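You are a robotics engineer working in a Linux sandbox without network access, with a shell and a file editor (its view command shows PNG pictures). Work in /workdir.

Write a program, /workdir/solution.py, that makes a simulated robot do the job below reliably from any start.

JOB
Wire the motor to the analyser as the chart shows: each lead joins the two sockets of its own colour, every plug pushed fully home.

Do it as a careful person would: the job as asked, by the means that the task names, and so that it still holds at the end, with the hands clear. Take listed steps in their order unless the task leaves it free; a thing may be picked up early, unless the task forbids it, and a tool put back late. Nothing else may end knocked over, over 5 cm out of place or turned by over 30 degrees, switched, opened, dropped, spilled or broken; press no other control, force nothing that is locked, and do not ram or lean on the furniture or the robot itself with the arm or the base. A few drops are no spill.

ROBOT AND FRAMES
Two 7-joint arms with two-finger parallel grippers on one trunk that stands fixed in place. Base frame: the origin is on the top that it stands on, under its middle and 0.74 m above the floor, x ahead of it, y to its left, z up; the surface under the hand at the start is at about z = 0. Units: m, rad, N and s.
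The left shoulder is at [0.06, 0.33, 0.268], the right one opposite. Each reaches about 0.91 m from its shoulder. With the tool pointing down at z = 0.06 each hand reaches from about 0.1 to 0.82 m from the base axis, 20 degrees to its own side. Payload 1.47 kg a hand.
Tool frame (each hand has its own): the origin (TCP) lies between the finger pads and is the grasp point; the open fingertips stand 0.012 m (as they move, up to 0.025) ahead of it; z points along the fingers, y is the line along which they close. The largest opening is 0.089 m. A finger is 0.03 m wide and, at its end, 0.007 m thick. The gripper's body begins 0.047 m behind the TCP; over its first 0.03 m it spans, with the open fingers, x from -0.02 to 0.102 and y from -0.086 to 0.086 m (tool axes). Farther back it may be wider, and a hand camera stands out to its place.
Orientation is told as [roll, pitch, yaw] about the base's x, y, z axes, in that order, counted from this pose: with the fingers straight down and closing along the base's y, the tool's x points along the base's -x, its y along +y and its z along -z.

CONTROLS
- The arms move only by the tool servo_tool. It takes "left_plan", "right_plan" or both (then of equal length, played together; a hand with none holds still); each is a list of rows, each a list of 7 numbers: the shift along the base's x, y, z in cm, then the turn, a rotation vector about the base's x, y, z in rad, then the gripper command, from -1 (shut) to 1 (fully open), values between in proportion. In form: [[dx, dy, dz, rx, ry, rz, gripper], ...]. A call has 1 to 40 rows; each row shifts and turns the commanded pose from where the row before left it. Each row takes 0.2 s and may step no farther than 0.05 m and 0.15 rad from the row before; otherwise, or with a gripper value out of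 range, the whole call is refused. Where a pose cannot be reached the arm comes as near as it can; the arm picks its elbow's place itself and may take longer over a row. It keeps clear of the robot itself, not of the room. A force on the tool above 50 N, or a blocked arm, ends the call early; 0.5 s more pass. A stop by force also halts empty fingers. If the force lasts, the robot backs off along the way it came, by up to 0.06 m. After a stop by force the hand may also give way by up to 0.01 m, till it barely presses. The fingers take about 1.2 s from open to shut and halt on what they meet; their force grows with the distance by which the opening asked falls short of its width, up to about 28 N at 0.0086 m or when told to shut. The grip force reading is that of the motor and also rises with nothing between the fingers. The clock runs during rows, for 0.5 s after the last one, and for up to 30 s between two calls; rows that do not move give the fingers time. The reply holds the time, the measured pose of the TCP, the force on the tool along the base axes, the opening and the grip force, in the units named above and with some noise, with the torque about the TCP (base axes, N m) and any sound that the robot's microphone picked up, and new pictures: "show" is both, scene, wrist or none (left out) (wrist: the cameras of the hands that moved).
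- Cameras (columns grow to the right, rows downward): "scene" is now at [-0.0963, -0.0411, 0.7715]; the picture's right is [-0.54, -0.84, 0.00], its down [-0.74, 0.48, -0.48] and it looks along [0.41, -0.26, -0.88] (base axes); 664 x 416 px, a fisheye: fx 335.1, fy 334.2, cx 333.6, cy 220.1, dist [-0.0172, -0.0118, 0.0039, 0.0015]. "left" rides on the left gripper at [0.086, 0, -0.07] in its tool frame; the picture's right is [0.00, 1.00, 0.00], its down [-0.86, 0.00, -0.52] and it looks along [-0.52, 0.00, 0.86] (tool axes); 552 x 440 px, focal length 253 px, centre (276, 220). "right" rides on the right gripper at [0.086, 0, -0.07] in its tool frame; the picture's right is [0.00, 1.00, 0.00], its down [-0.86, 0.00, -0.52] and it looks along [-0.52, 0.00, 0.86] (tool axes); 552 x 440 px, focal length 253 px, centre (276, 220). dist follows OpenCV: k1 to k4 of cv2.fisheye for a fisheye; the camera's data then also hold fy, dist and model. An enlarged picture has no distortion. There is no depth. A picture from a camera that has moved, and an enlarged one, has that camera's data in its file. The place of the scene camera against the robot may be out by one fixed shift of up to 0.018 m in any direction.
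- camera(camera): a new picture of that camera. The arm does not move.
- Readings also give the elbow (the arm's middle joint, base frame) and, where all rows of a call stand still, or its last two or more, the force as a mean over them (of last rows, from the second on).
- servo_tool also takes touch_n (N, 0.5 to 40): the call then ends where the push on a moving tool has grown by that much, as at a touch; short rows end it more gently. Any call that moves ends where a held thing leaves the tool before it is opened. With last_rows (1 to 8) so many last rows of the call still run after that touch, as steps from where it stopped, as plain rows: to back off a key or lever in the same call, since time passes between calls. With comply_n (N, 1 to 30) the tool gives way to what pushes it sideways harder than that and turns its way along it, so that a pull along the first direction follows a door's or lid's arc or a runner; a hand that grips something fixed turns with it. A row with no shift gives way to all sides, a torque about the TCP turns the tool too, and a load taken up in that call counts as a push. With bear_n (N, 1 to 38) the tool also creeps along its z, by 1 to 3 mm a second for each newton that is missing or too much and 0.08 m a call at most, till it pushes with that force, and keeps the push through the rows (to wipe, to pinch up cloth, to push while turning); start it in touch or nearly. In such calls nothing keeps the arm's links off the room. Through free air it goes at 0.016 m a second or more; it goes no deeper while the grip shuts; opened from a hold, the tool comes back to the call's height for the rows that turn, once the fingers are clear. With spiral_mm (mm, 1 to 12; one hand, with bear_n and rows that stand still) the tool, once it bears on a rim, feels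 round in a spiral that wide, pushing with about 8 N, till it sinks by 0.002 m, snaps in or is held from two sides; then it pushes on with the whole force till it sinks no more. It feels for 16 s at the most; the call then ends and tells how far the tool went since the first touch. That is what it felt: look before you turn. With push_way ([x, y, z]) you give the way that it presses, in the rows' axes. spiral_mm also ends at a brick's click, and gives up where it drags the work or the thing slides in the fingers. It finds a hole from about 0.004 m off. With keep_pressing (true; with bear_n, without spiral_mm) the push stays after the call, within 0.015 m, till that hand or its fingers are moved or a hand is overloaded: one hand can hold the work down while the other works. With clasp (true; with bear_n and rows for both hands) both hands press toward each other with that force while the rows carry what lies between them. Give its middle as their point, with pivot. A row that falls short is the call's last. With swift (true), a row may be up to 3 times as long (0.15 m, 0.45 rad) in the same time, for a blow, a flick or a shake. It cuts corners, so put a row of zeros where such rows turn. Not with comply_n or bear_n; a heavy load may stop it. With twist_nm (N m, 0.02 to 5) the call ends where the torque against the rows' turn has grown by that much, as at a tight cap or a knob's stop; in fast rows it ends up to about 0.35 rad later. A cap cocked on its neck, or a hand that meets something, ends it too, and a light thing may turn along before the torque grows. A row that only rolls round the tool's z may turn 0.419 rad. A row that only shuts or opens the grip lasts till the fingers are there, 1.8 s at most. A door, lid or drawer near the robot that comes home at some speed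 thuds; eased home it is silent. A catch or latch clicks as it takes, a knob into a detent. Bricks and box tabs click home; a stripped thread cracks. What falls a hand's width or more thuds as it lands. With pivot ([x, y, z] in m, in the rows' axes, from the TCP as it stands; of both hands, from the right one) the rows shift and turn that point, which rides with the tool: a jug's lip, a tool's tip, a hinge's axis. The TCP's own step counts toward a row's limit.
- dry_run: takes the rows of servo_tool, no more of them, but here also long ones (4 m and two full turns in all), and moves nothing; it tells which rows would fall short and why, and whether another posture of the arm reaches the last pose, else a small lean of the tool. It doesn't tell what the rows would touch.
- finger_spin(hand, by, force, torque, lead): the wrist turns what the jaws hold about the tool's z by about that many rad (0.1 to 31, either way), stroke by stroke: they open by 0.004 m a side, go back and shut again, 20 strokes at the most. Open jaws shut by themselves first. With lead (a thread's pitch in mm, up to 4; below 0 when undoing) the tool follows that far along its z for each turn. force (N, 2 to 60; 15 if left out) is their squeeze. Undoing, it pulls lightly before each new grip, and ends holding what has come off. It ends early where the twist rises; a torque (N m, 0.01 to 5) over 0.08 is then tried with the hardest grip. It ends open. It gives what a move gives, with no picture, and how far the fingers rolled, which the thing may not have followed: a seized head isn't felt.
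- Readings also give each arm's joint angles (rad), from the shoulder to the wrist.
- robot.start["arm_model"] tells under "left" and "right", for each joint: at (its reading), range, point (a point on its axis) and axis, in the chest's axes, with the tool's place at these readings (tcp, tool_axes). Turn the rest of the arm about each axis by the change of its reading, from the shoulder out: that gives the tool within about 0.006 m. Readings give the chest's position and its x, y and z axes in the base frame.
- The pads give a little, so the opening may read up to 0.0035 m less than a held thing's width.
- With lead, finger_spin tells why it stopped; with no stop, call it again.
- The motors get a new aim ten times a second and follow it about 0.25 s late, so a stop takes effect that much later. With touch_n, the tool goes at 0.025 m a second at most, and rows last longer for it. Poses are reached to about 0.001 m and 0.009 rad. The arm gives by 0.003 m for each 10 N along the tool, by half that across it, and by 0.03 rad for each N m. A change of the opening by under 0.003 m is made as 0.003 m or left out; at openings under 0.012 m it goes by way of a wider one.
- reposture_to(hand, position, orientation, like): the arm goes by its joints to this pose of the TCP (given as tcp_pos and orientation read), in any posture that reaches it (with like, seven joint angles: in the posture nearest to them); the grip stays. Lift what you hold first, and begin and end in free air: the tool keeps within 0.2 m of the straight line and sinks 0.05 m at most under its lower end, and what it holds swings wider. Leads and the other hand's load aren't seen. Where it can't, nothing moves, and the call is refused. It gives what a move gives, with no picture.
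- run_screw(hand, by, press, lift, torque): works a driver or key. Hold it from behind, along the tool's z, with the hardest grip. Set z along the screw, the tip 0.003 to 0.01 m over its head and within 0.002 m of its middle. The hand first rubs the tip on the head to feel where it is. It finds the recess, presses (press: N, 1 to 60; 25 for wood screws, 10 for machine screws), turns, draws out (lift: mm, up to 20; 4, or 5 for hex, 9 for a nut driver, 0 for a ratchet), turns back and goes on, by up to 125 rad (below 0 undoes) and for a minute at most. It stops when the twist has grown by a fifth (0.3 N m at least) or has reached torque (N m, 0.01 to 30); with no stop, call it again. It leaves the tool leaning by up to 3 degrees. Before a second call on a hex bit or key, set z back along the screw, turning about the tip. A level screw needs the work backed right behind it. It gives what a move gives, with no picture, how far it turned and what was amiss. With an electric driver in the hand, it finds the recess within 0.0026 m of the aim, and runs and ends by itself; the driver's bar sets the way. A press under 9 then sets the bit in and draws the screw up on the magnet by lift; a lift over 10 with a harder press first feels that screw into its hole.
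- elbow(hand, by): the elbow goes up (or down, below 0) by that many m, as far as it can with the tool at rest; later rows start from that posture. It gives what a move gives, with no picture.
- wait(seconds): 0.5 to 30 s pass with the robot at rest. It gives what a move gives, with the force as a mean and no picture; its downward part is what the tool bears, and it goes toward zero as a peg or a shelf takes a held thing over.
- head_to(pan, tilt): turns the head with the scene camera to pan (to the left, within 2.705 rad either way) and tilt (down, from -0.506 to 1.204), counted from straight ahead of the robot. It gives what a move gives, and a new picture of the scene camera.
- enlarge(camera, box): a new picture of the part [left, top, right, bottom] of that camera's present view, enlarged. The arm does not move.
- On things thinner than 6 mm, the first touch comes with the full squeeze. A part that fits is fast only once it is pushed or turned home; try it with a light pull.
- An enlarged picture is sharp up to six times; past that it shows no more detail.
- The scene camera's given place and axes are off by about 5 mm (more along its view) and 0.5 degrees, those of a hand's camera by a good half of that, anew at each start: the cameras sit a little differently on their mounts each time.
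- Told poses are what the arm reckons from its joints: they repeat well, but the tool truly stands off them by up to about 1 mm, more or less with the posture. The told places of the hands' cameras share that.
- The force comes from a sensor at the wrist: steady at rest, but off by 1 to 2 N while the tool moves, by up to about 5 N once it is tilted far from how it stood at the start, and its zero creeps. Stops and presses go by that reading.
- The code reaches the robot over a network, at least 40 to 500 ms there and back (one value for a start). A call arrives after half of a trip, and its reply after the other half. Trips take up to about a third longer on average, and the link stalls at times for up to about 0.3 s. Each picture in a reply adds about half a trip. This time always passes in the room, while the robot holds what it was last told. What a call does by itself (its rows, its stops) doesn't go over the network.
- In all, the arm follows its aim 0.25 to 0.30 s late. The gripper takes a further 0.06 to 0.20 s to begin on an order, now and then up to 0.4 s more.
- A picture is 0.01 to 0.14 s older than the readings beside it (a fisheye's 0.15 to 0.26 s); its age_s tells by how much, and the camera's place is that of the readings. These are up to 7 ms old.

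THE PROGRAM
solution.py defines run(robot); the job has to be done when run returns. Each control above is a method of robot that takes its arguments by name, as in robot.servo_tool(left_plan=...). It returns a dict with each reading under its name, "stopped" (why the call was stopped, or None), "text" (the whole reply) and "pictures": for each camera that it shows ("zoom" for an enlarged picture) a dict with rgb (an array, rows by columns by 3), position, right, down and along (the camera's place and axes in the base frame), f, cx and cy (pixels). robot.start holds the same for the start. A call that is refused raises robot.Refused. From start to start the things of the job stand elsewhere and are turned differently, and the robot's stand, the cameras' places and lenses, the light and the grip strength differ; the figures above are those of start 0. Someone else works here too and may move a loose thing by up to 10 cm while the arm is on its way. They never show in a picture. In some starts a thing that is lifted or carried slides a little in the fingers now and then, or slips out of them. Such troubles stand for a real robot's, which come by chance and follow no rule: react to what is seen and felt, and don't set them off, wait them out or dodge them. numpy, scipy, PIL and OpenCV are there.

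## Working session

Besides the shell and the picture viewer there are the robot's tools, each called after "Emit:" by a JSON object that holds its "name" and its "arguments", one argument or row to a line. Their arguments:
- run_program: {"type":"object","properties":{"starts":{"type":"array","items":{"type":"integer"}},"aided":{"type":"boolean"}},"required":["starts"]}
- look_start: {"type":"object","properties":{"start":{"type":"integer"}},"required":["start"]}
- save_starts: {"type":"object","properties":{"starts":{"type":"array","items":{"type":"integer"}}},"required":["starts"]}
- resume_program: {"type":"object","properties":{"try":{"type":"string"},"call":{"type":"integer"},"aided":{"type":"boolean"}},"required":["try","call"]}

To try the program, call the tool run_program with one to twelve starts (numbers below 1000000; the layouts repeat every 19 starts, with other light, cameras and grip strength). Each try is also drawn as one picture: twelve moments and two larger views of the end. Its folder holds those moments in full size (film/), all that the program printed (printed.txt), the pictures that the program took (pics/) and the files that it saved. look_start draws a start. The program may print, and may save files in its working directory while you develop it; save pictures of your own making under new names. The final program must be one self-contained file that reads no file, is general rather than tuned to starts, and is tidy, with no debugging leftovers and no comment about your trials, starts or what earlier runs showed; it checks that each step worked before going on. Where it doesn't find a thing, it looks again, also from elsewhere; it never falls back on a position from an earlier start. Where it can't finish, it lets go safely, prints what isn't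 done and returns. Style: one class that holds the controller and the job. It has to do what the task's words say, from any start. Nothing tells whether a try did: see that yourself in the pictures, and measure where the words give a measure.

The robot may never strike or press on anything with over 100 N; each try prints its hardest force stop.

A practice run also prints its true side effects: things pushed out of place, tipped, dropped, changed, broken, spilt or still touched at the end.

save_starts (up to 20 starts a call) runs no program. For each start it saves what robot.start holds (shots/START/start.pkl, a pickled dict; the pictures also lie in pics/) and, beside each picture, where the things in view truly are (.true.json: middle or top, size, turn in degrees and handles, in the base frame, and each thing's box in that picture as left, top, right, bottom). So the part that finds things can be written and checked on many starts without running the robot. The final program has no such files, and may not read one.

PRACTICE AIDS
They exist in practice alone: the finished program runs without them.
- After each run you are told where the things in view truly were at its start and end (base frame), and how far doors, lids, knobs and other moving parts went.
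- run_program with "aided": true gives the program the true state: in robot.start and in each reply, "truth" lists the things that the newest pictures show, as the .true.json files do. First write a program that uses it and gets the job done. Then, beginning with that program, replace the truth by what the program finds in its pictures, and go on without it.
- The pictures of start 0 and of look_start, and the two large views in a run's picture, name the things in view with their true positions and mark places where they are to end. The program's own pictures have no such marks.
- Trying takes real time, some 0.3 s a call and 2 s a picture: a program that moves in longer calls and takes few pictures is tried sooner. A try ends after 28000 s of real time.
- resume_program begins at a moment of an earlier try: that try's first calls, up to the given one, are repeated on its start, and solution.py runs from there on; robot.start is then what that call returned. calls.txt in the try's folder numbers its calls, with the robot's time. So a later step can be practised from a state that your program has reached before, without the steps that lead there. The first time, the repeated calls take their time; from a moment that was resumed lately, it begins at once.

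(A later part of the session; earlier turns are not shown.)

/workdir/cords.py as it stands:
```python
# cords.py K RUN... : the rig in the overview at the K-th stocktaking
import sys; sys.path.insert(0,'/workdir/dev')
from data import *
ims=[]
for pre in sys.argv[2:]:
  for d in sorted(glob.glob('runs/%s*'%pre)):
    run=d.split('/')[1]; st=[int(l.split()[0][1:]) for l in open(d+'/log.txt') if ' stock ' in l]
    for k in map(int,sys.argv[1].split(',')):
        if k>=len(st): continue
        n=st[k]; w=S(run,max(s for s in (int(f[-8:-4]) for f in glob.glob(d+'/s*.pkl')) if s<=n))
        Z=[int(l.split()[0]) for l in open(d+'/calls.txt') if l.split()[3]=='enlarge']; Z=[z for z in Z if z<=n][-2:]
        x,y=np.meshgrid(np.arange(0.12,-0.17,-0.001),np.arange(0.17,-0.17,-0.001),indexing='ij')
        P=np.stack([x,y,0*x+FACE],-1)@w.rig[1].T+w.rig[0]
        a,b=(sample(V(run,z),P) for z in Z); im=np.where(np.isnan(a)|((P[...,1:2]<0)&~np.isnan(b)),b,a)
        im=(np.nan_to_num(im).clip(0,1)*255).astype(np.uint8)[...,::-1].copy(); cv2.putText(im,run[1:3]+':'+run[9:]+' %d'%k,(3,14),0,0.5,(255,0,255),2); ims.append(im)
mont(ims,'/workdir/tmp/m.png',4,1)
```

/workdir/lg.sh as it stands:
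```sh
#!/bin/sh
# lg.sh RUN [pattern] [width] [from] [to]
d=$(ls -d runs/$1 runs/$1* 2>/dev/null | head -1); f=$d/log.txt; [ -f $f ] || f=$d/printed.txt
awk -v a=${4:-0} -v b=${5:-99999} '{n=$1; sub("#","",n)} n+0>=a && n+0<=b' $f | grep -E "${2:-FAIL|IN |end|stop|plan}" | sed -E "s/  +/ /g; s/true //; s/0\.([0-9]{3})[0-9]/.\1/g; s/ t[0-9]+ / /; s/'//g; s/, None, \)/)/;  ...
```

View /workdir/runs/060_start106/film.png

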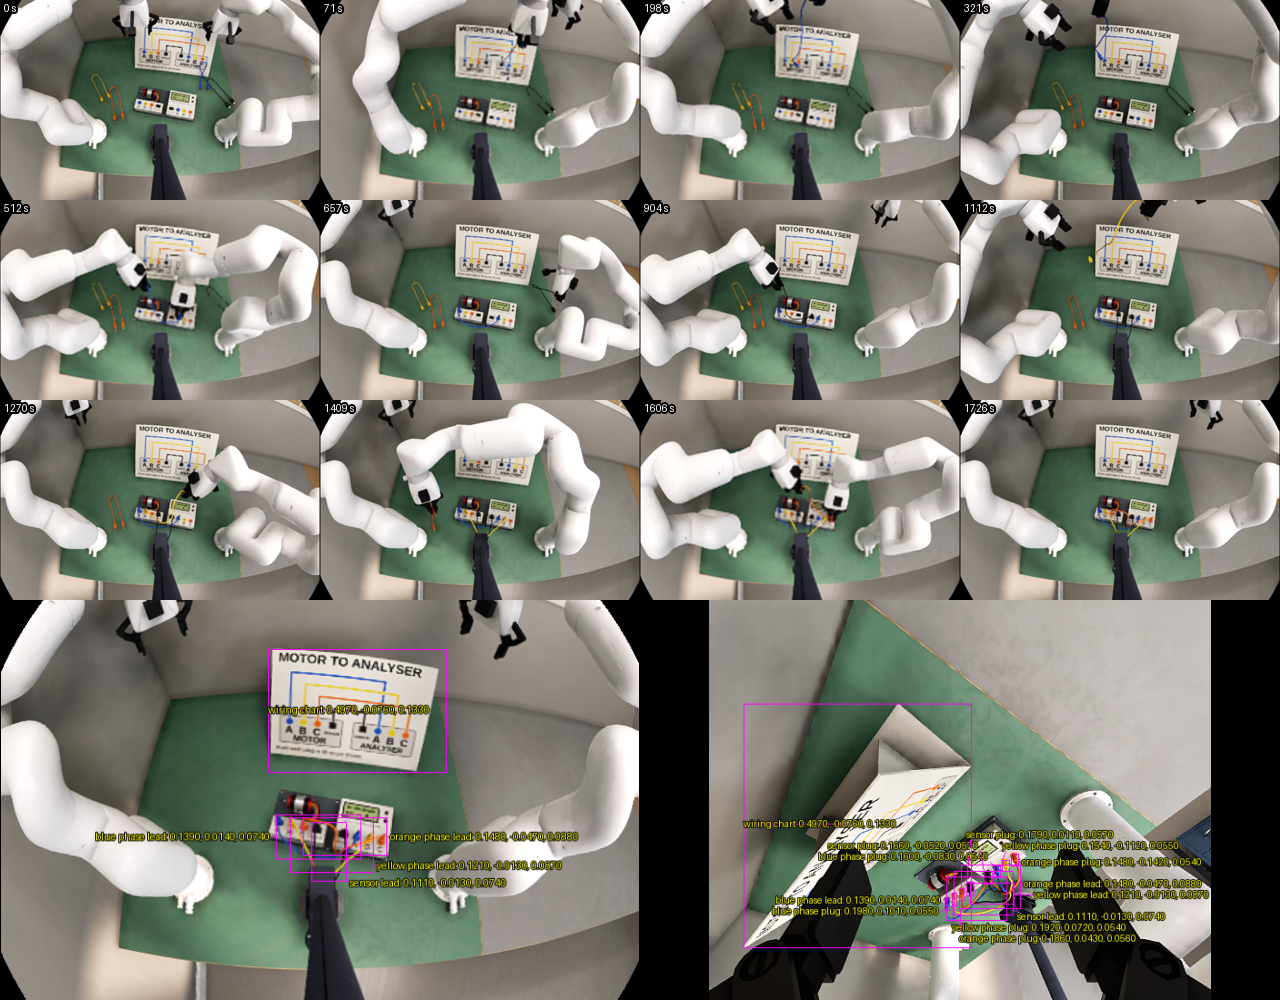

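```bash
cd /workdir; python3 cords.py 4 060; ls runs/060_start106/film; ./lg.sh 060_start106 "GAPS|stock" 100 | tail -4
```

```text
00_0s.png
01_71s.png
02_198s.png
03_321s.png
04_512s.png
05_657s.png
06_904s.png
07_1112s.png
08_1270s.png
09_1409s.png
10_1606s.png
11_1726s.png
#790 stock bla0 yel0 blu0 ora2 0.3s
#985 GAPS left blu 0.1(0.22) bla 0.1(0.25) yel 0.0(0.28) ora 0.7(0.31)
#989 GAPS right blu 0.0(0.17) bla 0.0(0.23) yel 0.0(0.30) ora 0.0(0.32)
#992 stock bla0 yel0 blu0 ora0 0.1s
```

View /workdir/tmp/m.png

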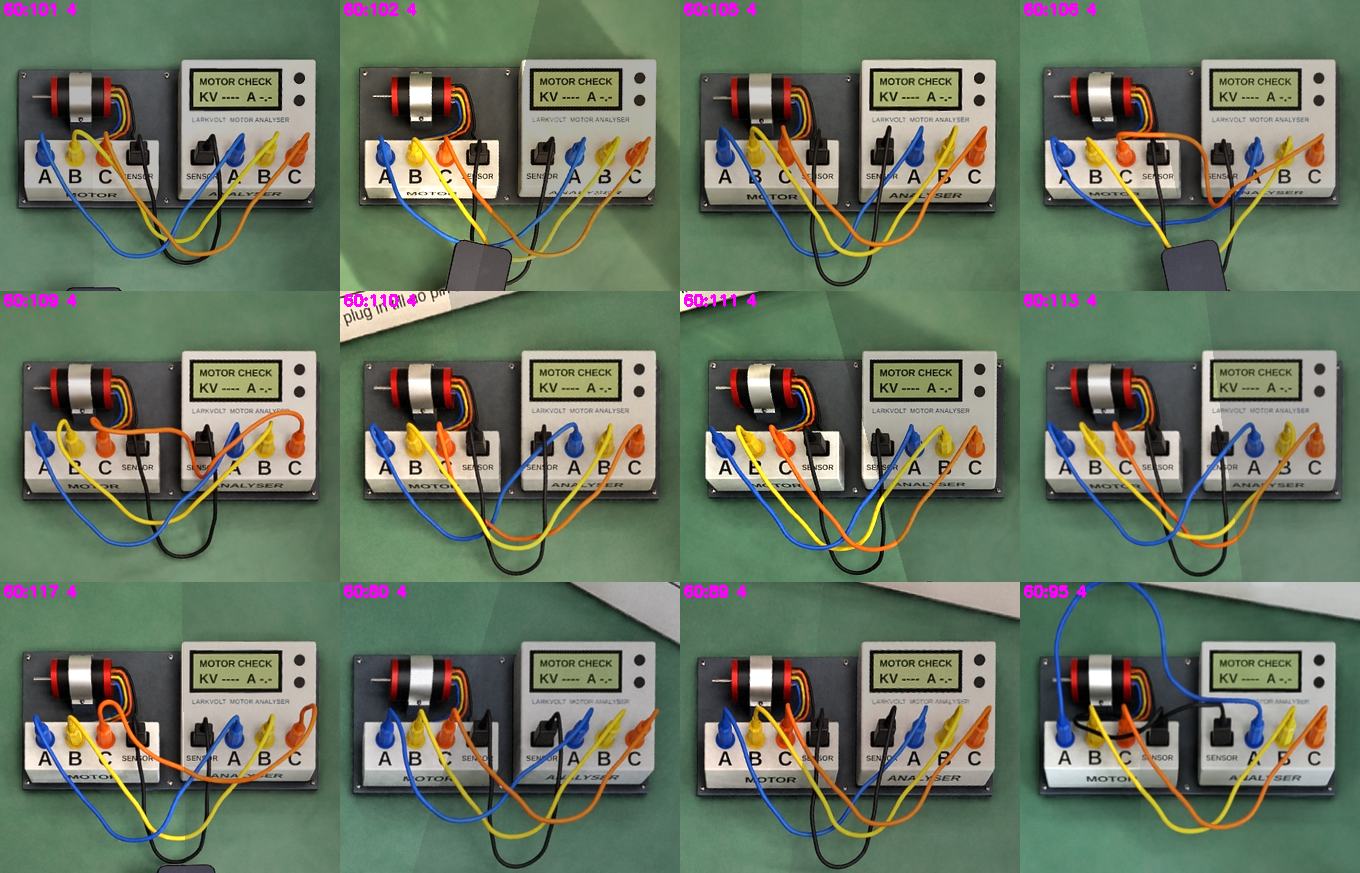

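```bash
cd /workdir; ls; wc -l dev/parts/*.py; cat dev/parts/60_handle.py
```

```text
__pycache__
build.sh
ca.py
cords.py
dev
e1.py
fk.sh
fl.py
homes.py
insp.py
insp2.py
jt.py
l.sh
lg.sh
mon.sh
mont.py
ov.py
pics
runs
sc.py
shots
show.py
slides.py
snaps.py
solution.py
st1.py
start0
t1.py
t2.py
tmp
tw.py
tw2.py
   57 dev/parts/00_head.py
   80 dev/parts/05_things.py
  114 dev/parts/10_geometry.py
   25 dev/parts/12_views.py
  224 dev/parts/14_vision.py
  145 dev/parts/16_plugs.py
   37 dev/parts/20_class.py
  280 dev/parts/30_arm.py
   33 dev/parts/40_look.py
  112 dev/parts/45_survey.py
  148 dev/parts/50_find.py
  135 dev/parts/55_plan.py
  176 dev/parts/58_lead.py
  231 dev/parts/60_handle.py
   93 dev/parts/70_job.py
 1890 total

    # ------------------------------------------------------------------ putting a plug in

    def look_in_hand(self, hand, lead, grip, view, first=False):
        """Measures anew how far the held plug has slid and swung between the pads. Tells whether it is seen.

        After the first look, the ring of its socket shows behind a round plug, so only its edges are followed.
        """
        tool, (p, R) = self.pose(hand), grip.held
        slide, clear = seen_slide(view, lead, joined(tool, grip.held)) if first or lead == "black" else (0, 0)
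        pivot = p + (slide * (clear > 0.2) - 0.018) * R[:, 2]

        def held(x):
            axes = about(1, x[3]) @ R
            return pivot + R @ x[:3] + 0.018 * axes[:, 2], axes

        x, shares = fit(lambda x: [(view, parts, joined(tool, held(x))) for parts in telling_parts(lead)],
                        [0.0005, 0.0015, 0.001 if clear > 0.2 else 0.003, 0.12], NEAR)
        grip.held = held(x)
        return clear + sum(shares) > 0.4

    def look_at_socket(self, hand, grip, socket, rig, first=False):
        """Sees the held plug and its socket in one picture. Gives the rig's pose and the line of sight."""
        view = self.zoom(hand, self.socket_pose(socket, rig)[0] + 0.02 * UP, 0.12)
        if not self.look_in_hand(hand, socket[0], grip, view, first) and first:
            raise RuntimeError("the %s plug is not seen in the fingers" % socket[0])
        rim, hole = socket_marks(self.sockets[socket], socket[0] == "black")
        rig, share = self.fit_rig([view], rig, ROUGH if first else NEAR)
        x, shares = fit(lambda x: [(view, [mark], nudged(rig, np.r_[x, 0, 0, 0])) for mark in (rim, hole)],
                        [0.0015, 0.0015, 0.001], NEAR[1:])
        if share < 0.3 and sum(shares) < 0.3:
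            raise RuntimeError("the %s socket of the %s is not seen" % socket)
        rig = nudged(rig, np.r_[x, 0, 0, 0])
        return rig, self.socket_pose(socket, rig)[0] - view["position"]

    def peck(self, hand, tool, depth):
        """Lifts the pin, brings the tool over a pose and pushes down till it bears. Gives the force in free air."""
        self.glide(hand, above(self.pose(hand), tool[0][2] + 0.003), raised(tool, 0.003), pace=0.003)
        for _ in range(3):
            miss = (tool[0] - self.pose(hand)[0]) * (1, 1, 0)
            if np.linalg.norm(miss) > 0.0003:
                self.shift(hand, miss)
        self.play(hand, [STILL] * 2)
        idle = self.force(hand)
        self.shift(hand, -(depth + 0.003) * UP, pace=0.0007, touch=5)
        self.press(hand, idle, 6)
        return idle

    def rake(self, hand, way):
        """Sweeps the pin along a way close over the rig's face, to push away a cord that may lie there."""
        self.glide(hand, above(way[0], self.pose(hand)[0][2]), pace=0.005)
        self.peck(hand, way[0], 0.004)
        height = self.pose(hand)[0][2] + 0.0015
        self.glide(hand, *(above(tool, height) for tool in way), pace=0.002, touch=8)
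        self.shift(hand, 0.02 * UP, pace=0.005)

    def enter(self, hand, grip, socket, seat):
        """Stands the pin on the face beside its hole, sees the way from there, and feels for the hole.

        A face that feels high may be a cord, so it is felt at a second spot. A pin that sticks at the hole's mouth is
        rocked about its tip. Gives the force in free air.
        """
        lead, rig, self.snapped = socket[0], self.rig, False
        place = joined(inverse(rig), seat)

        def tool_at(gap, across=0.0, along=0.0):
            return joined(joined(rig, (place[0] + (across, along, PIN[lead] + gap), place[1])), inverse(grip.held))

        def tip(tool=None):
            p, R = joined(tool or self.pose(hand), grip.held)
            return p + PIN[lead] * R[:, 2]

        if self.glide(hand, tool_at(0.016), pace=0.005, touch=8):
            raise RuntimeError("something lies over the %s socket of the %s" % socket)
        rig, _ = self.look_at_socket(hand, grip, socket, rig, first=True)
        if socket in self.visits:
            self.rake(hand, [tool_at(0.002, *spot) for spot in RAKES[(self.visits.count(socket) - 1) % len(RAKES)]])
            self.glide(hand, tool_at(0.02), pace=0.005)
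        self.visits.append(socket)
        self.glide(hand, tool_at(0.004), tool_at(0.004, -0.01), pace=0.002, touch=6)
        for across in DITHER:
            self.peck(hand, tool_at(0.002, -0.01), 0.004)
            rig, sight = self.look_at_socket(hand, grip, socket, rig)
            hole, face = self.socket_pose(socket, rig)[0], tip()[2]
            if face > FACE + 0.0013:
                self.peck(hand, tool_at(0.002, 0.01), 0.004)
                face = min(face, tip()[2])
            if abs(face - FACE) > 0.0045:
                raise RuntimeError("the pin does not meet the rig's face")
            mouth = hole + sight * (face - hole[2]) / sight[2] + across * rig[1][:, 0]
            p, R = tool_at(0)
            idle = self.peck(hand, (p + mouth - tip((p, R)), R), PIN[lead] - 0.003)
            if face - tip()[2] > 0.0008:
                self.press(hand, idle, 13)
            for rock in (0.11, -0.22):
                if 0.0012 < face - tip()[2] < 0.003 and not self.snapped:
                    self.glide(hand, pitched(self.pose(hand), rock, mouth), pace=0.003)
                    self.press(hand, idle, 13)
            if face - tip()[2] > 0.0025:
                self.look_in_hand(hand, lead, grip, self.zoom(hand, hole + 0.02 * UP, 0.12))
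                if self.snapped or face - tip()[2] > 0.002:
                    return idle
        raise RuntimeError("the %s plug does not find its socket" % lead)

    def press(self, hand, idle, most):
        """Pushes down, giving way sideways, till a plug snaps in or the push reaches `most`; then eases off.

        Notes how far the tool springs back then.
        """
        for _ in range(20):
            load = self.force(hand) - idle
            if self.snapped or load[2] > most:
                break
            self.play(hand, [np.r_[np.clip(load[:2] / SIDE_STIFFNESS, -0.0005, 0.0005), -0.0012, 0, 0, 0], STILL, STILL])
        lowest = self.pose(hand)[0][2]
        self.play(hand, [np.r_[0, 0, max(self.force(hand)[2] - idle[2], 0) / STIFFNESS, 0, 0, 0], STILL, STILL])
        self.rebound = self.pose(hand)[0][2] - lowest

    def push_home(self, hand, grip, socket, seat, idle):
        """Pushes the entered plug till it snaps in. If it sticks, it is left to right itself and gripped again."""
        if not self.snapped:
            self.press(hand, idle, 18)
        for gap in (0.009, 0.007):
            if not self.snapped:
                p, R = raised(joined(seat, inverse(good_hold())), gap)
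                self.set_opening(hand, grip.width + 0.005)
                self.glide(hand, (p + R[:, 1] * (R[:, 1] @ (self.pose(hand)[0] - p)), R), pace=0.004, touch=8)
                self.set_opening(hand, 0.0)
                if abs(self.width(hand) - grip.width) > 0.002:
                    self.let_go(hand)
                    break
                grip.held = good_hold()
                self.press(hand, idle, 30)
        if not self.snapped:
            grip.chances = 0
            raise RuntimeError("the %s plug does not go home" % socket[0])
        if self.rebound > 0.00055 and self.visits.count(socket) <= len(RAKES):
            self.shift(hand, 0.025 * UP, pace=0.002)
            grip.chances += 1
            raise RuntimeError("the %s plug springs back from its socket" % socket[0])

    def lay_forward(self, hand, lead):
        """Lifts a lead whose other end is in over the row, and lets its slack down in front of the rig."""
        p, R = joined(self.seats(hand, (lead, BLOCK[hand]))[0], inverse(self.grips[hand].held))
        apart = self.sockets[lead, "motor"] - self.sockets[lead, "analyser"]
        for reach in (0.1, 0.07, 0.04):
            front = p - reach * self.rig[1][:, 0], R
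            way = [raised((p, R), np.sqrt(STRETCH ** 2 - apart ** 2)),
                   raised(front, np.sqrt(STRETCH ** 2 - apart ** 2 - reach ** 2)), above(front, WAITING - 0.03)]
            if self.finger_room(raised(way[-1], -0.025), 0.02, self.room) > 0.01 and self.is_free(hand, *way):
                self.carry(hand, *way)
                return

    def insert(self, hand, lead):
        """Brings a hand's plug to its socket and puts it in, while the other hand waits with the other end."""
        grip, socket, other = self.grips[hand], (lead, BLOCK[hand]), OTHER[hand]
        grip.chances -= 1
        if not self.grips[other]:
            self.lay_forward(hand, lead)
        plans = list(self.ways_in(hand, self.joints(hand)[None], self.pose(hand), grip.held, socket))
        if not plans:
            raise RuntimeError("the fingers have no room at the %s socket of the %s" % socket)
        plan = best_of(plans) or max(plans, key=lambda plan: plan.room)
        if self.grips[other]:
            waiting = self.waiting_pose(other, socket)
            self.together({hand: plan.way[0], other: above(waiting, plan.way[0][0][2])})
            self.carry(other, waiting)
        self.carry(hand, *plan.way)
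        self.push_home(hand, grip, socket, plan.seat, self.enter(hand, grip, socket, plan.seat))
        self.plugged[socket] = 0.0
        self.let_go(hand)
        self.withdraw(hand)
        self.park(hand)

    def unplug(self, hand, lead):
        """Draws a plug out of its socket, to put it in again or to take the lead's other end anew."""
        socket, other = (lead, BLOCK[hand]), OTHER[hand]
        if self.grips[other]:
            self.carry(other, self.waiting_pose(other, socket))
        tool = raised(joined(self.seats(hand, socket)[0], inverse(good_hold())), self.plugged[socket] + 0.001)
        over, entry, top = self.lane(tool)
        self.set_opening(hand, 0.026 if lead == "black" else 0.021)
        self.get_ready(hand, lead, [top])
        self.carry(hand, entry, over)
        self.glide(hand, tool, pace=0.003, touch=8)
        self.shut(hand, good_hold(), 2)
        del self.plugged[socket]
        self.glide(hand, over, pace=0.002)
        self.carry(hand, entry, top)

    def gap_under(self, view, rig, socket):
        """How high a plug is seen to stand over its socket: 0 if its foot is hidden, None if it is not there."""
        lead, (p, R) = socket[0], self.socket_pose(socket, rig)
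        if not is_shown(view, lead, (p, R @ pin_down(0))):
            return None
        parts, found = [(corners, SHADED[lead]) for corners, _ in plug_parts(lead)[:2]], []
        for gap in (0, 0.003, 0.006, 0.009):
            x, (share,) = fit(lambda x: [(view, parts, nudged((p + gap * UP, R @ pin_down(0)), x))],
                              [0.0003, 0.001, 0.003, 0.02, 0.005, 0.02 if lead == "black" else 0.3], NEAR[1:])
            found.append((share - 10 * gap, gap - x[2]))
        share, gap = max(found)
        return max(gap, 0.0) if share > 0.25 else 0.0

    def inspect(self, hand):
        """Looks at the plugs in a hand's block, and notes how high they stand or that they are gone."""
        origin, axes = self.rig
        middle = origin + axes @ (ROW, 0.078 * SIDE[hand], FACE)
        tools = [joined((middle, axes @ pin_down(SIDE[hand] * swing)), inverse(good_hold())) for swing in (0, 0.3, -0.3)]
        self.park(OTHER[hand])
        self.set_opening(hand, FULL_WIDTH)
        self.get_ready(hand, None, *([raised(self.lane(tool)[-1], 0.015)] for tool in tools))
        view = self.zoom(hand, middle + 0.015 * UP, 0.2)
        self.park(hand)
        rig, share = self.fit_rig([view], self.rig, ROUGH[2:])
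        if share < 0.2:
            raise RuntimeError("the %s's sockets are not seen" % BLOCK[hand])
        gaps = {socket: self.gap_under(view, rig, socket) for socket in self.plugged if socket[1] == BLOCK[hand]}
        before = {lead: len(self.undone(lead)) for lead in LEADS}
        self.plugged = {socket: gap for socket, gap in {**self.plugged, **gaps}.items() if gap is not None}
        for lead in LEADS:
            self.setbacks[lead] += len(self.undone(lead)) > before[lead]

    def withdraw(self, hand):
        """Takes a hand back up to free air, by another way if it meets something on the first."""
        tool = self.pose(hand)
        if tool[0][2] < WAITING - 0.01:
            ways = [self.lane(tool)] * bool(tool[1][2, 0] < -0.3) + [[above(tool, CORD_HEIGHT + 0.04)]]
            ways.sort(key=lambda way: -min(self.trace(hand, self.joints(hand), [tool, *way])[1][0], -0.004))
            if self.glide(hand, *ways[0], pace=0.02, touch=8):
                self.glide(hand, raised(tool, 0.025), pace=0.01, touch=15)
                self.glide(hand, ways[-1][-1], pace=0.01, touch=20)
```

```bash
cd /workdir; cat dev/parts/00_head.py dev/parts/05_things.py dev/parts/70_job.py
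```

```text
"""Wires the motor to the analyser: every lead into the two sockets of its colour."""
from itertools import islice, permutations, product
from types import SimpleNamespace

import cv2
import numpy as np
from scipy.spatial.transform import Rotation

HANDS = ("left", "right")
UP = np.array([0.0, 0.0, 1.0])
STILL = np.zeros(6)

# How hard the arm holds the tool against a push from below and from the side (N/m).
STIFFNESS, SIDE_STIFFNESS = 2700, 8000

# The arm at zero angles, from its shoulder.
MIRROR = {"left": -1.0, "right": 1.0}
ELBOW = np.array([0.0525, 0.0, 0.293])
WRIST = np.array([-0.025, 0.0, 0.6355])
TCP = np.array([-0.101, 0.0, 0.8823])
JOINT_POINTS = np.array([[0, 0, 0], [0, 0, 0], [0, 0, 0], ELBOW, WRIST, WRIST, TCP])
TOOL_AT_ZERO = np.diag([-1.0, -1.0, 1.0])
TOOL_DOWN = np.diag([-1.0, 1.0, -1.0])
SHOULDER_SWING = 1.65
PARKED = np.array([0.5, -0.2, -0.45, 1.7, -0.1, 1.65, -1.5])

# Balls that fill the links (link, x, y, z, radius) and the gripper's body (tool x, y, z, radius).
LINK_BALLS = np.array([
    [0, 0, 0, -0.245, 0.065], [0, 0, 0, -0.19, 0.052], [0, 0, 0, -0.14, 0.052],
    [1, 0, 0, -0.08, 0.054], [1, 0, 0, 0, 0.056], [1, 0, 0.05, 0, 0.052],
    [2, 0, 0.09, 0, 0.055], [2, 0, 0.09, 0.06, 0.052], [2, 0, 0.085, 0.125, 0.055],
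    [2, 0, 0.01, 0.135, 0.054], [2, 0, 0, 0.19, 0.05],
    [3, 0.015, 0, 0.24, 0.052], [3, 0.0525, 0, 0.293, 0.054],
    [4, 0.0525, -0.075, 0.293, 0.052], [4, 0.015, -0.075, 0.345, 0.05],
    [4, -0.025, -0.07, 0.395, 0.052], [4, -0.025, -0.01, 0.41, 0.048],
    [5, -0.025, 0, 0.47, 0.044], [5, -0.025, -0.01, 0.52, 0.046],
    [5, -0.025, -0.045, 0.575, 0.04], [5, -0.025, -0.055, 0.6355, 0.044],
    [6, -0.025, 0, 0.6355, 0.046], [6, -0.101, 0, 0.62, 0.046],
    [6, -0.09, 0, 0.665, 0.048], [6, -0.101, 0, 0.71, 0.043]])
HAND_BALLS = np.array([
    [0, 0.018, -0.135, 0.039], [0, -0.018, -0.135, 0.039], [0, 0.022, -0.1, 0.036], [0, -0.022, -0.1, 0.036],
    [0, 0.024, -0.068, 0.033], [0, -0.024, -0.068, 0.033], [0, 0.05, -0.165, 0.012], [0, -0.05, -0.165, 0.012],
    [-0.046, 0, -0.095, 0.018], [-0.046, 0, -0.11, 0.018], [0.093, 0, -0.082, 0.021], [0.06, 0, -0.105, 0.014],
    [0, 0.055, -0.045, 0.014], [0, -0.055, -0.045, 0.014], [0, 0.03, -0.028, 0.016], [0, -0.03, -0.028, 0.016]])
BULK = np.vstack([HAND_BALLS, [0, 0, -0.18, 0.055], [0, 0, -0.26, 0.065]])
BALL_LINK = np.r_[LINK_BALLS[:, 0].astype(int), np.full(len(HAND_BALLS), 7)]
BALL_RADIUS = np.r_[LINK_BALLS[:, 4], HAND_BALLS[:, 3]]
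BALL_MARGIN = np.where(BALL_LINK < 7, 0.02, 0.006)
SELF_PAIRS = np.nonzero((BALL_LINK[:, None] <= 2) & (BALL_LINK[None, :] >= 5))

# The gripper: the middles of the pads' round tip corners, and balls that fill a finger (y from its pad).
FULL_WIDTH = 0.0888
PAD_CORNERS = np.array([[-0.011, 0.0, 0.021], [0.011, 0.0, 0.021]])
FINGER_BALLS = np.array([[x, 0.0045, z, 0.0045] for x in (-0.011, 0, 0.011) for z in (0.021, 0.012, 0.002, -0.01)]
                        + [[0, 0.008, z, 0.009] for z in (0.003, -0.008)])
CAMERA_PLACE = np.array([0.086, 0.0, -0.07])

# The camera post between the arms, and the height below which cords may arch.
POST_BOXES = [((-0.05, -0.05, 0), (0.045, 0.05, 0.05)), ((-0.1, -0.035, 0.05), (0.068, 0.035, 0.115)),
              ((-0.16, -0.035, 0.1), (0.02, 0.035, 0.9))]
CORD_HEIGHT = 0.16

# The rig, from the middle of its foot: x away from the row of sockets, y toward the motor.
FACE = 0.044
ROW = -0.037
ROUND_SOCKETS = {"motor": (0.125, 0.095, 0.065), "analyser": (-0.064, -0.094, -0.124)}
FLAT_SOCKETS = {"motor": 0.0325, "analyser": -0.032}
RIG_BOXES = [((-0.072, -0.155, 0), (0.072, 0.155, 0.008)), ((-0.063, -0.146, 0), (0.06, 0.146, FACE)),
             ((0.005, 0.05, 0), (0.06, 0.15, 0.053))]

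# The chart: half its width, the length of its board, and how far that leans back.
CHART_HALF, CHART_LENGTH, CHART_LEAN = 0.21, 0.283, 0.36

# Hue of each paint in degrees: where it starts, is sure, stops being sure and ends.
HUES = {"blue": (190, 203, 240, 255), "yellow": (37, 43, 64, 74), "orange": (4, 10, 33, 39),
        "warm": (-15, -5, 64, 74), "gold": (15, 28, 62, 80), "green": (85, 105, 170, 185)}
SHADED = {"black": "black", "blue": "blue", "yellow": "warm", "orange": "warm"}
PHASES = ("blue", "yellow", "orange")

LEADS = ("black", "yellow", "blue", "orange")
PIN = {"black": 0.009, "blue": 0.014, "yellow": 0.014, "orange": 0.014}

# A plug in its socket: body and boot.
STANDING_BOXES = [((-0.0065, -0.0075, 0), (0.0065, 0.0075, 0.024)), ((-0.004, -0.004, 0), (0.004, 0.004, 0.036))]

# Each hand serves the block on its own side.
BLOCK = {"left": "motor", "right": "analyser"}
OTHER = {"left": "right", "right": "left"}
SIDE = {"left": 1.0, "right": -1.0}

# Places round the rig, in its axes, at which a lost plug is looked for.
HIDING_PLACES = np.array([(-0.1, 0.1, 0), (-0.1, -0.1, 0), (0.05, 0.2, 0), (0.05, -0.2, 0), (0.08, 0, 0),
                          (-0.15, 0.3, 0), (-0.15, -0.3, 0)])

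# How far edges are looked for, step by step, from a rough and from a good guess.
ROUGH = (0.008, 0.006, 0.005, 0.004, 0.003, 0.002, 0.0012)
NEAR = (0.004, 0.003, 0.002, 0.0012, 0.0008)

# The grip for putting a plug in: the angle between fingers and pin, and the TCP in the plug's axes.
SLANT = 0.61
GRIP_PLACE = np.array([0.011, 0.0, -0.031])

# Where the free plug of a lifted lead is to hang, and the room that it and its cord take.
CATCH_PLACE = np.array([0.25, 0.0, 0.26])
HANGING_BOX = (-0.01, -0.01, -0.02), (0.01, 0.01, 0.22)
TIPPING_PLACE = np.array([0.3, 0.25, 0.52])

# A hand's swing is the direction of its camera's side, from straight ahead toward its own side. These are the range
# in which it catches with ease, and the pairs of the holder's turn and the catcher's swing that are tried first.
CATCH_SWINGS = (0.9, 1.5)
FIRST_SWINGS = ((0, 1.4), (-0.6, 1.0), (0.3, 1.7))

# Heights of the TCP: at the end of a lift, when crossing the row of sockets, and when waiting behind it.
LIFTED, CROSSING, WAITING = 0.42, 0.27, 0.18

# The distance between two hands on one lead at which the cord is slack and the hands are clear of each other.
SPAN = 0.22

# The distance between a lead's plugs at which its cord is lifted off the rig but not yet taut.
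STRETCH = 0.27

# The TCP's way, in the rig's axes, for laying a lead out beside the rig.
LAYING = ((0.1, 0.28, 0.5), (ROW, 0.21, WAITING), (ROW, 0.21, 0.04))

# How far across the row from where a hole is seen the pin is tried, one after the other.
DITHER = (0, 0.0013, -0.0013, 0.0026, -0.0026, 0.0039, -0.0039, 0.0006, -0.0006)

# The pin's ways over a socket, in the rig's axes, that sweep a cord off it.
RAKES = [np.array([(0.012, -0.005), (0, 0.006), (-0.03, 0.006)]) * signs for signs in ((1, 1), (-1, -1), (1, -1), (-1, 1))]

# A plug counts as home while the gap under it measures no more than this.
HOME = {"black": 0.002, "blue": 0.0015, "yellow": 0.0015, "orange": 0.0015}

AMPLE = 0.006

# With so many setbacks a lead is not taken up again; one that is in the hands is given a few more.
MOST_SETBACKS, MOST_IN_HAND = 12, 16

    # ------------------------------------------------------------------ the job

    def take_stock(self):
        """Checks the rig's place and finds the loose plugs in an overview."""
        views = self.overview()
        rig, share = self.fit_rig(views, self.rig)
        if share < 0.3:
            rig, share = self.fit_rig(views, self.find_rig(self.see("scene")), ROUGH)
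        if np.linalg.norm(rig[0] - self.rig[0]) > 0.003:
            self.rig = rig[0] * (1, 1, 0), about(2, heading(rig[1][:, 0]))
        for lead in LEADS:
            found = [(share, pose, view) for view in views if self.open_sockets(lead)
                     for share, pose in self.loose_plugs([view], lead, np.array([0.25, 0, 0]), (0.32, 0.52))]
            self.loose[lead] = [f[1:] for f in distinct(sorted(found, key=lambda f: -f[0]), lambda f: f[1])[:2]]

    def next_lead(self):
        """The lead to go on with: the first in the list, or else the nearest that lies on top. Setbacks put it off."""
        waiting = [lead for lead in LEADS if self.undone(lead) and self.setbacks[lead] < MOST_SETBACKS]

        def rank(lead):
            apart = [np.linalg.norm(a[0] - b[0]) for a, _ in self.loose[lead] for b, _ in self.loose[waiting[0]]]
            return self.setbacks[lead] // 3 + 1.1 * self.is_covered(lead) + 0.05 * min(apart, default=0)

        return min(waiting, default=None, key=rank)

    def advance(self, lead):
        """Takes the step that the state of a lead calls for. A lead that cannot be caught is put down and taken anew."""
        holding = sorted((hand for hand in HANDS if self.grips[hand]), key=lambda hand: self.pose(hand)[0][2])
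        unfit = [hand for hand in holding if self.grips[hand].chances <= 0]
        served = [hand for hand in HANDS if (lead, BLOCK[hand]) in self.plugged]
        if served and (unfit or not holding):
            self.unplug(max(served, key=lambda hand: self.plugged[lead, BLOCK[hand]]), lead)
        elif not holding:
            self.pick_up(lead)
        elif len(holding) == 1 and not served:
            self.grips[holding[0]].catches += 1
            if self.grips[holding[0]].catches % 4:
                self.catch(holding[0], lead)
            else:
                self.put_down(lead)
        elif unfit:
            self.hand_over(unfit[-1])
        else:
            self.insert(holding[0], lead)

    def check_hands(self):
        """Notes plugs that have slipped in the fingers or out of them, and brings low hands back up."""
        self.dangling = []
        for hand, grip in self.grips.items():
            if grip and self.width(hand) < 0.003:
                self.attempt(self.let_go, hand)
            elif grip and abs(self.width(hand) - grip.width) > 0.002:
                grip.chances = 0
            self.attempt(self.withdraw, hand)

    def wire(self, lead):
        """Goes on with a lead till it is in, is in neither hand, or has had too many setbacks."""
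        while self.undone(lead) and self.setbacks[lead] < MOST_IN_HAND:
            self.setbacks[lead] += not self.attempt(self.advance, lead)
            self.check_hands()
            if not any(self.grips.values()):
                return
        if any(self.grips.values()) and not self.attempt(self.put_down, lead):
            for hand in HANDS:
                self.attempt(self.let_go, hand)
        self.check_hands()

    def attempt(self, step, *arguments):
        """Runs a step and tells whether it worked."""
        try:
            step(*arguments)
        except self.troubles as trouble:
            print("setback:", trouble)
            return False
        return True

    def run(self):
        if any(self.attempt(self.survey) for _ in range(3)):
            while any(self.attempt(self.take_stock) for _ in range(3)) and self.next_lead():
                self.wire(self.next_lead())
                for hand in HANDS:
                    if any(block == BLOCK[hand] for _, block in self.plugged):
                        self.attempt(self.inspect, hand)
        for hand in HANDS:
            self.attempt(self.park, hand)
        for lead in LEADS:
            for socket in self.undone(lead):
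                print("not done: the %s plug in the %s" % socket)


def run(robot):
    Wiring(robot).run()
```

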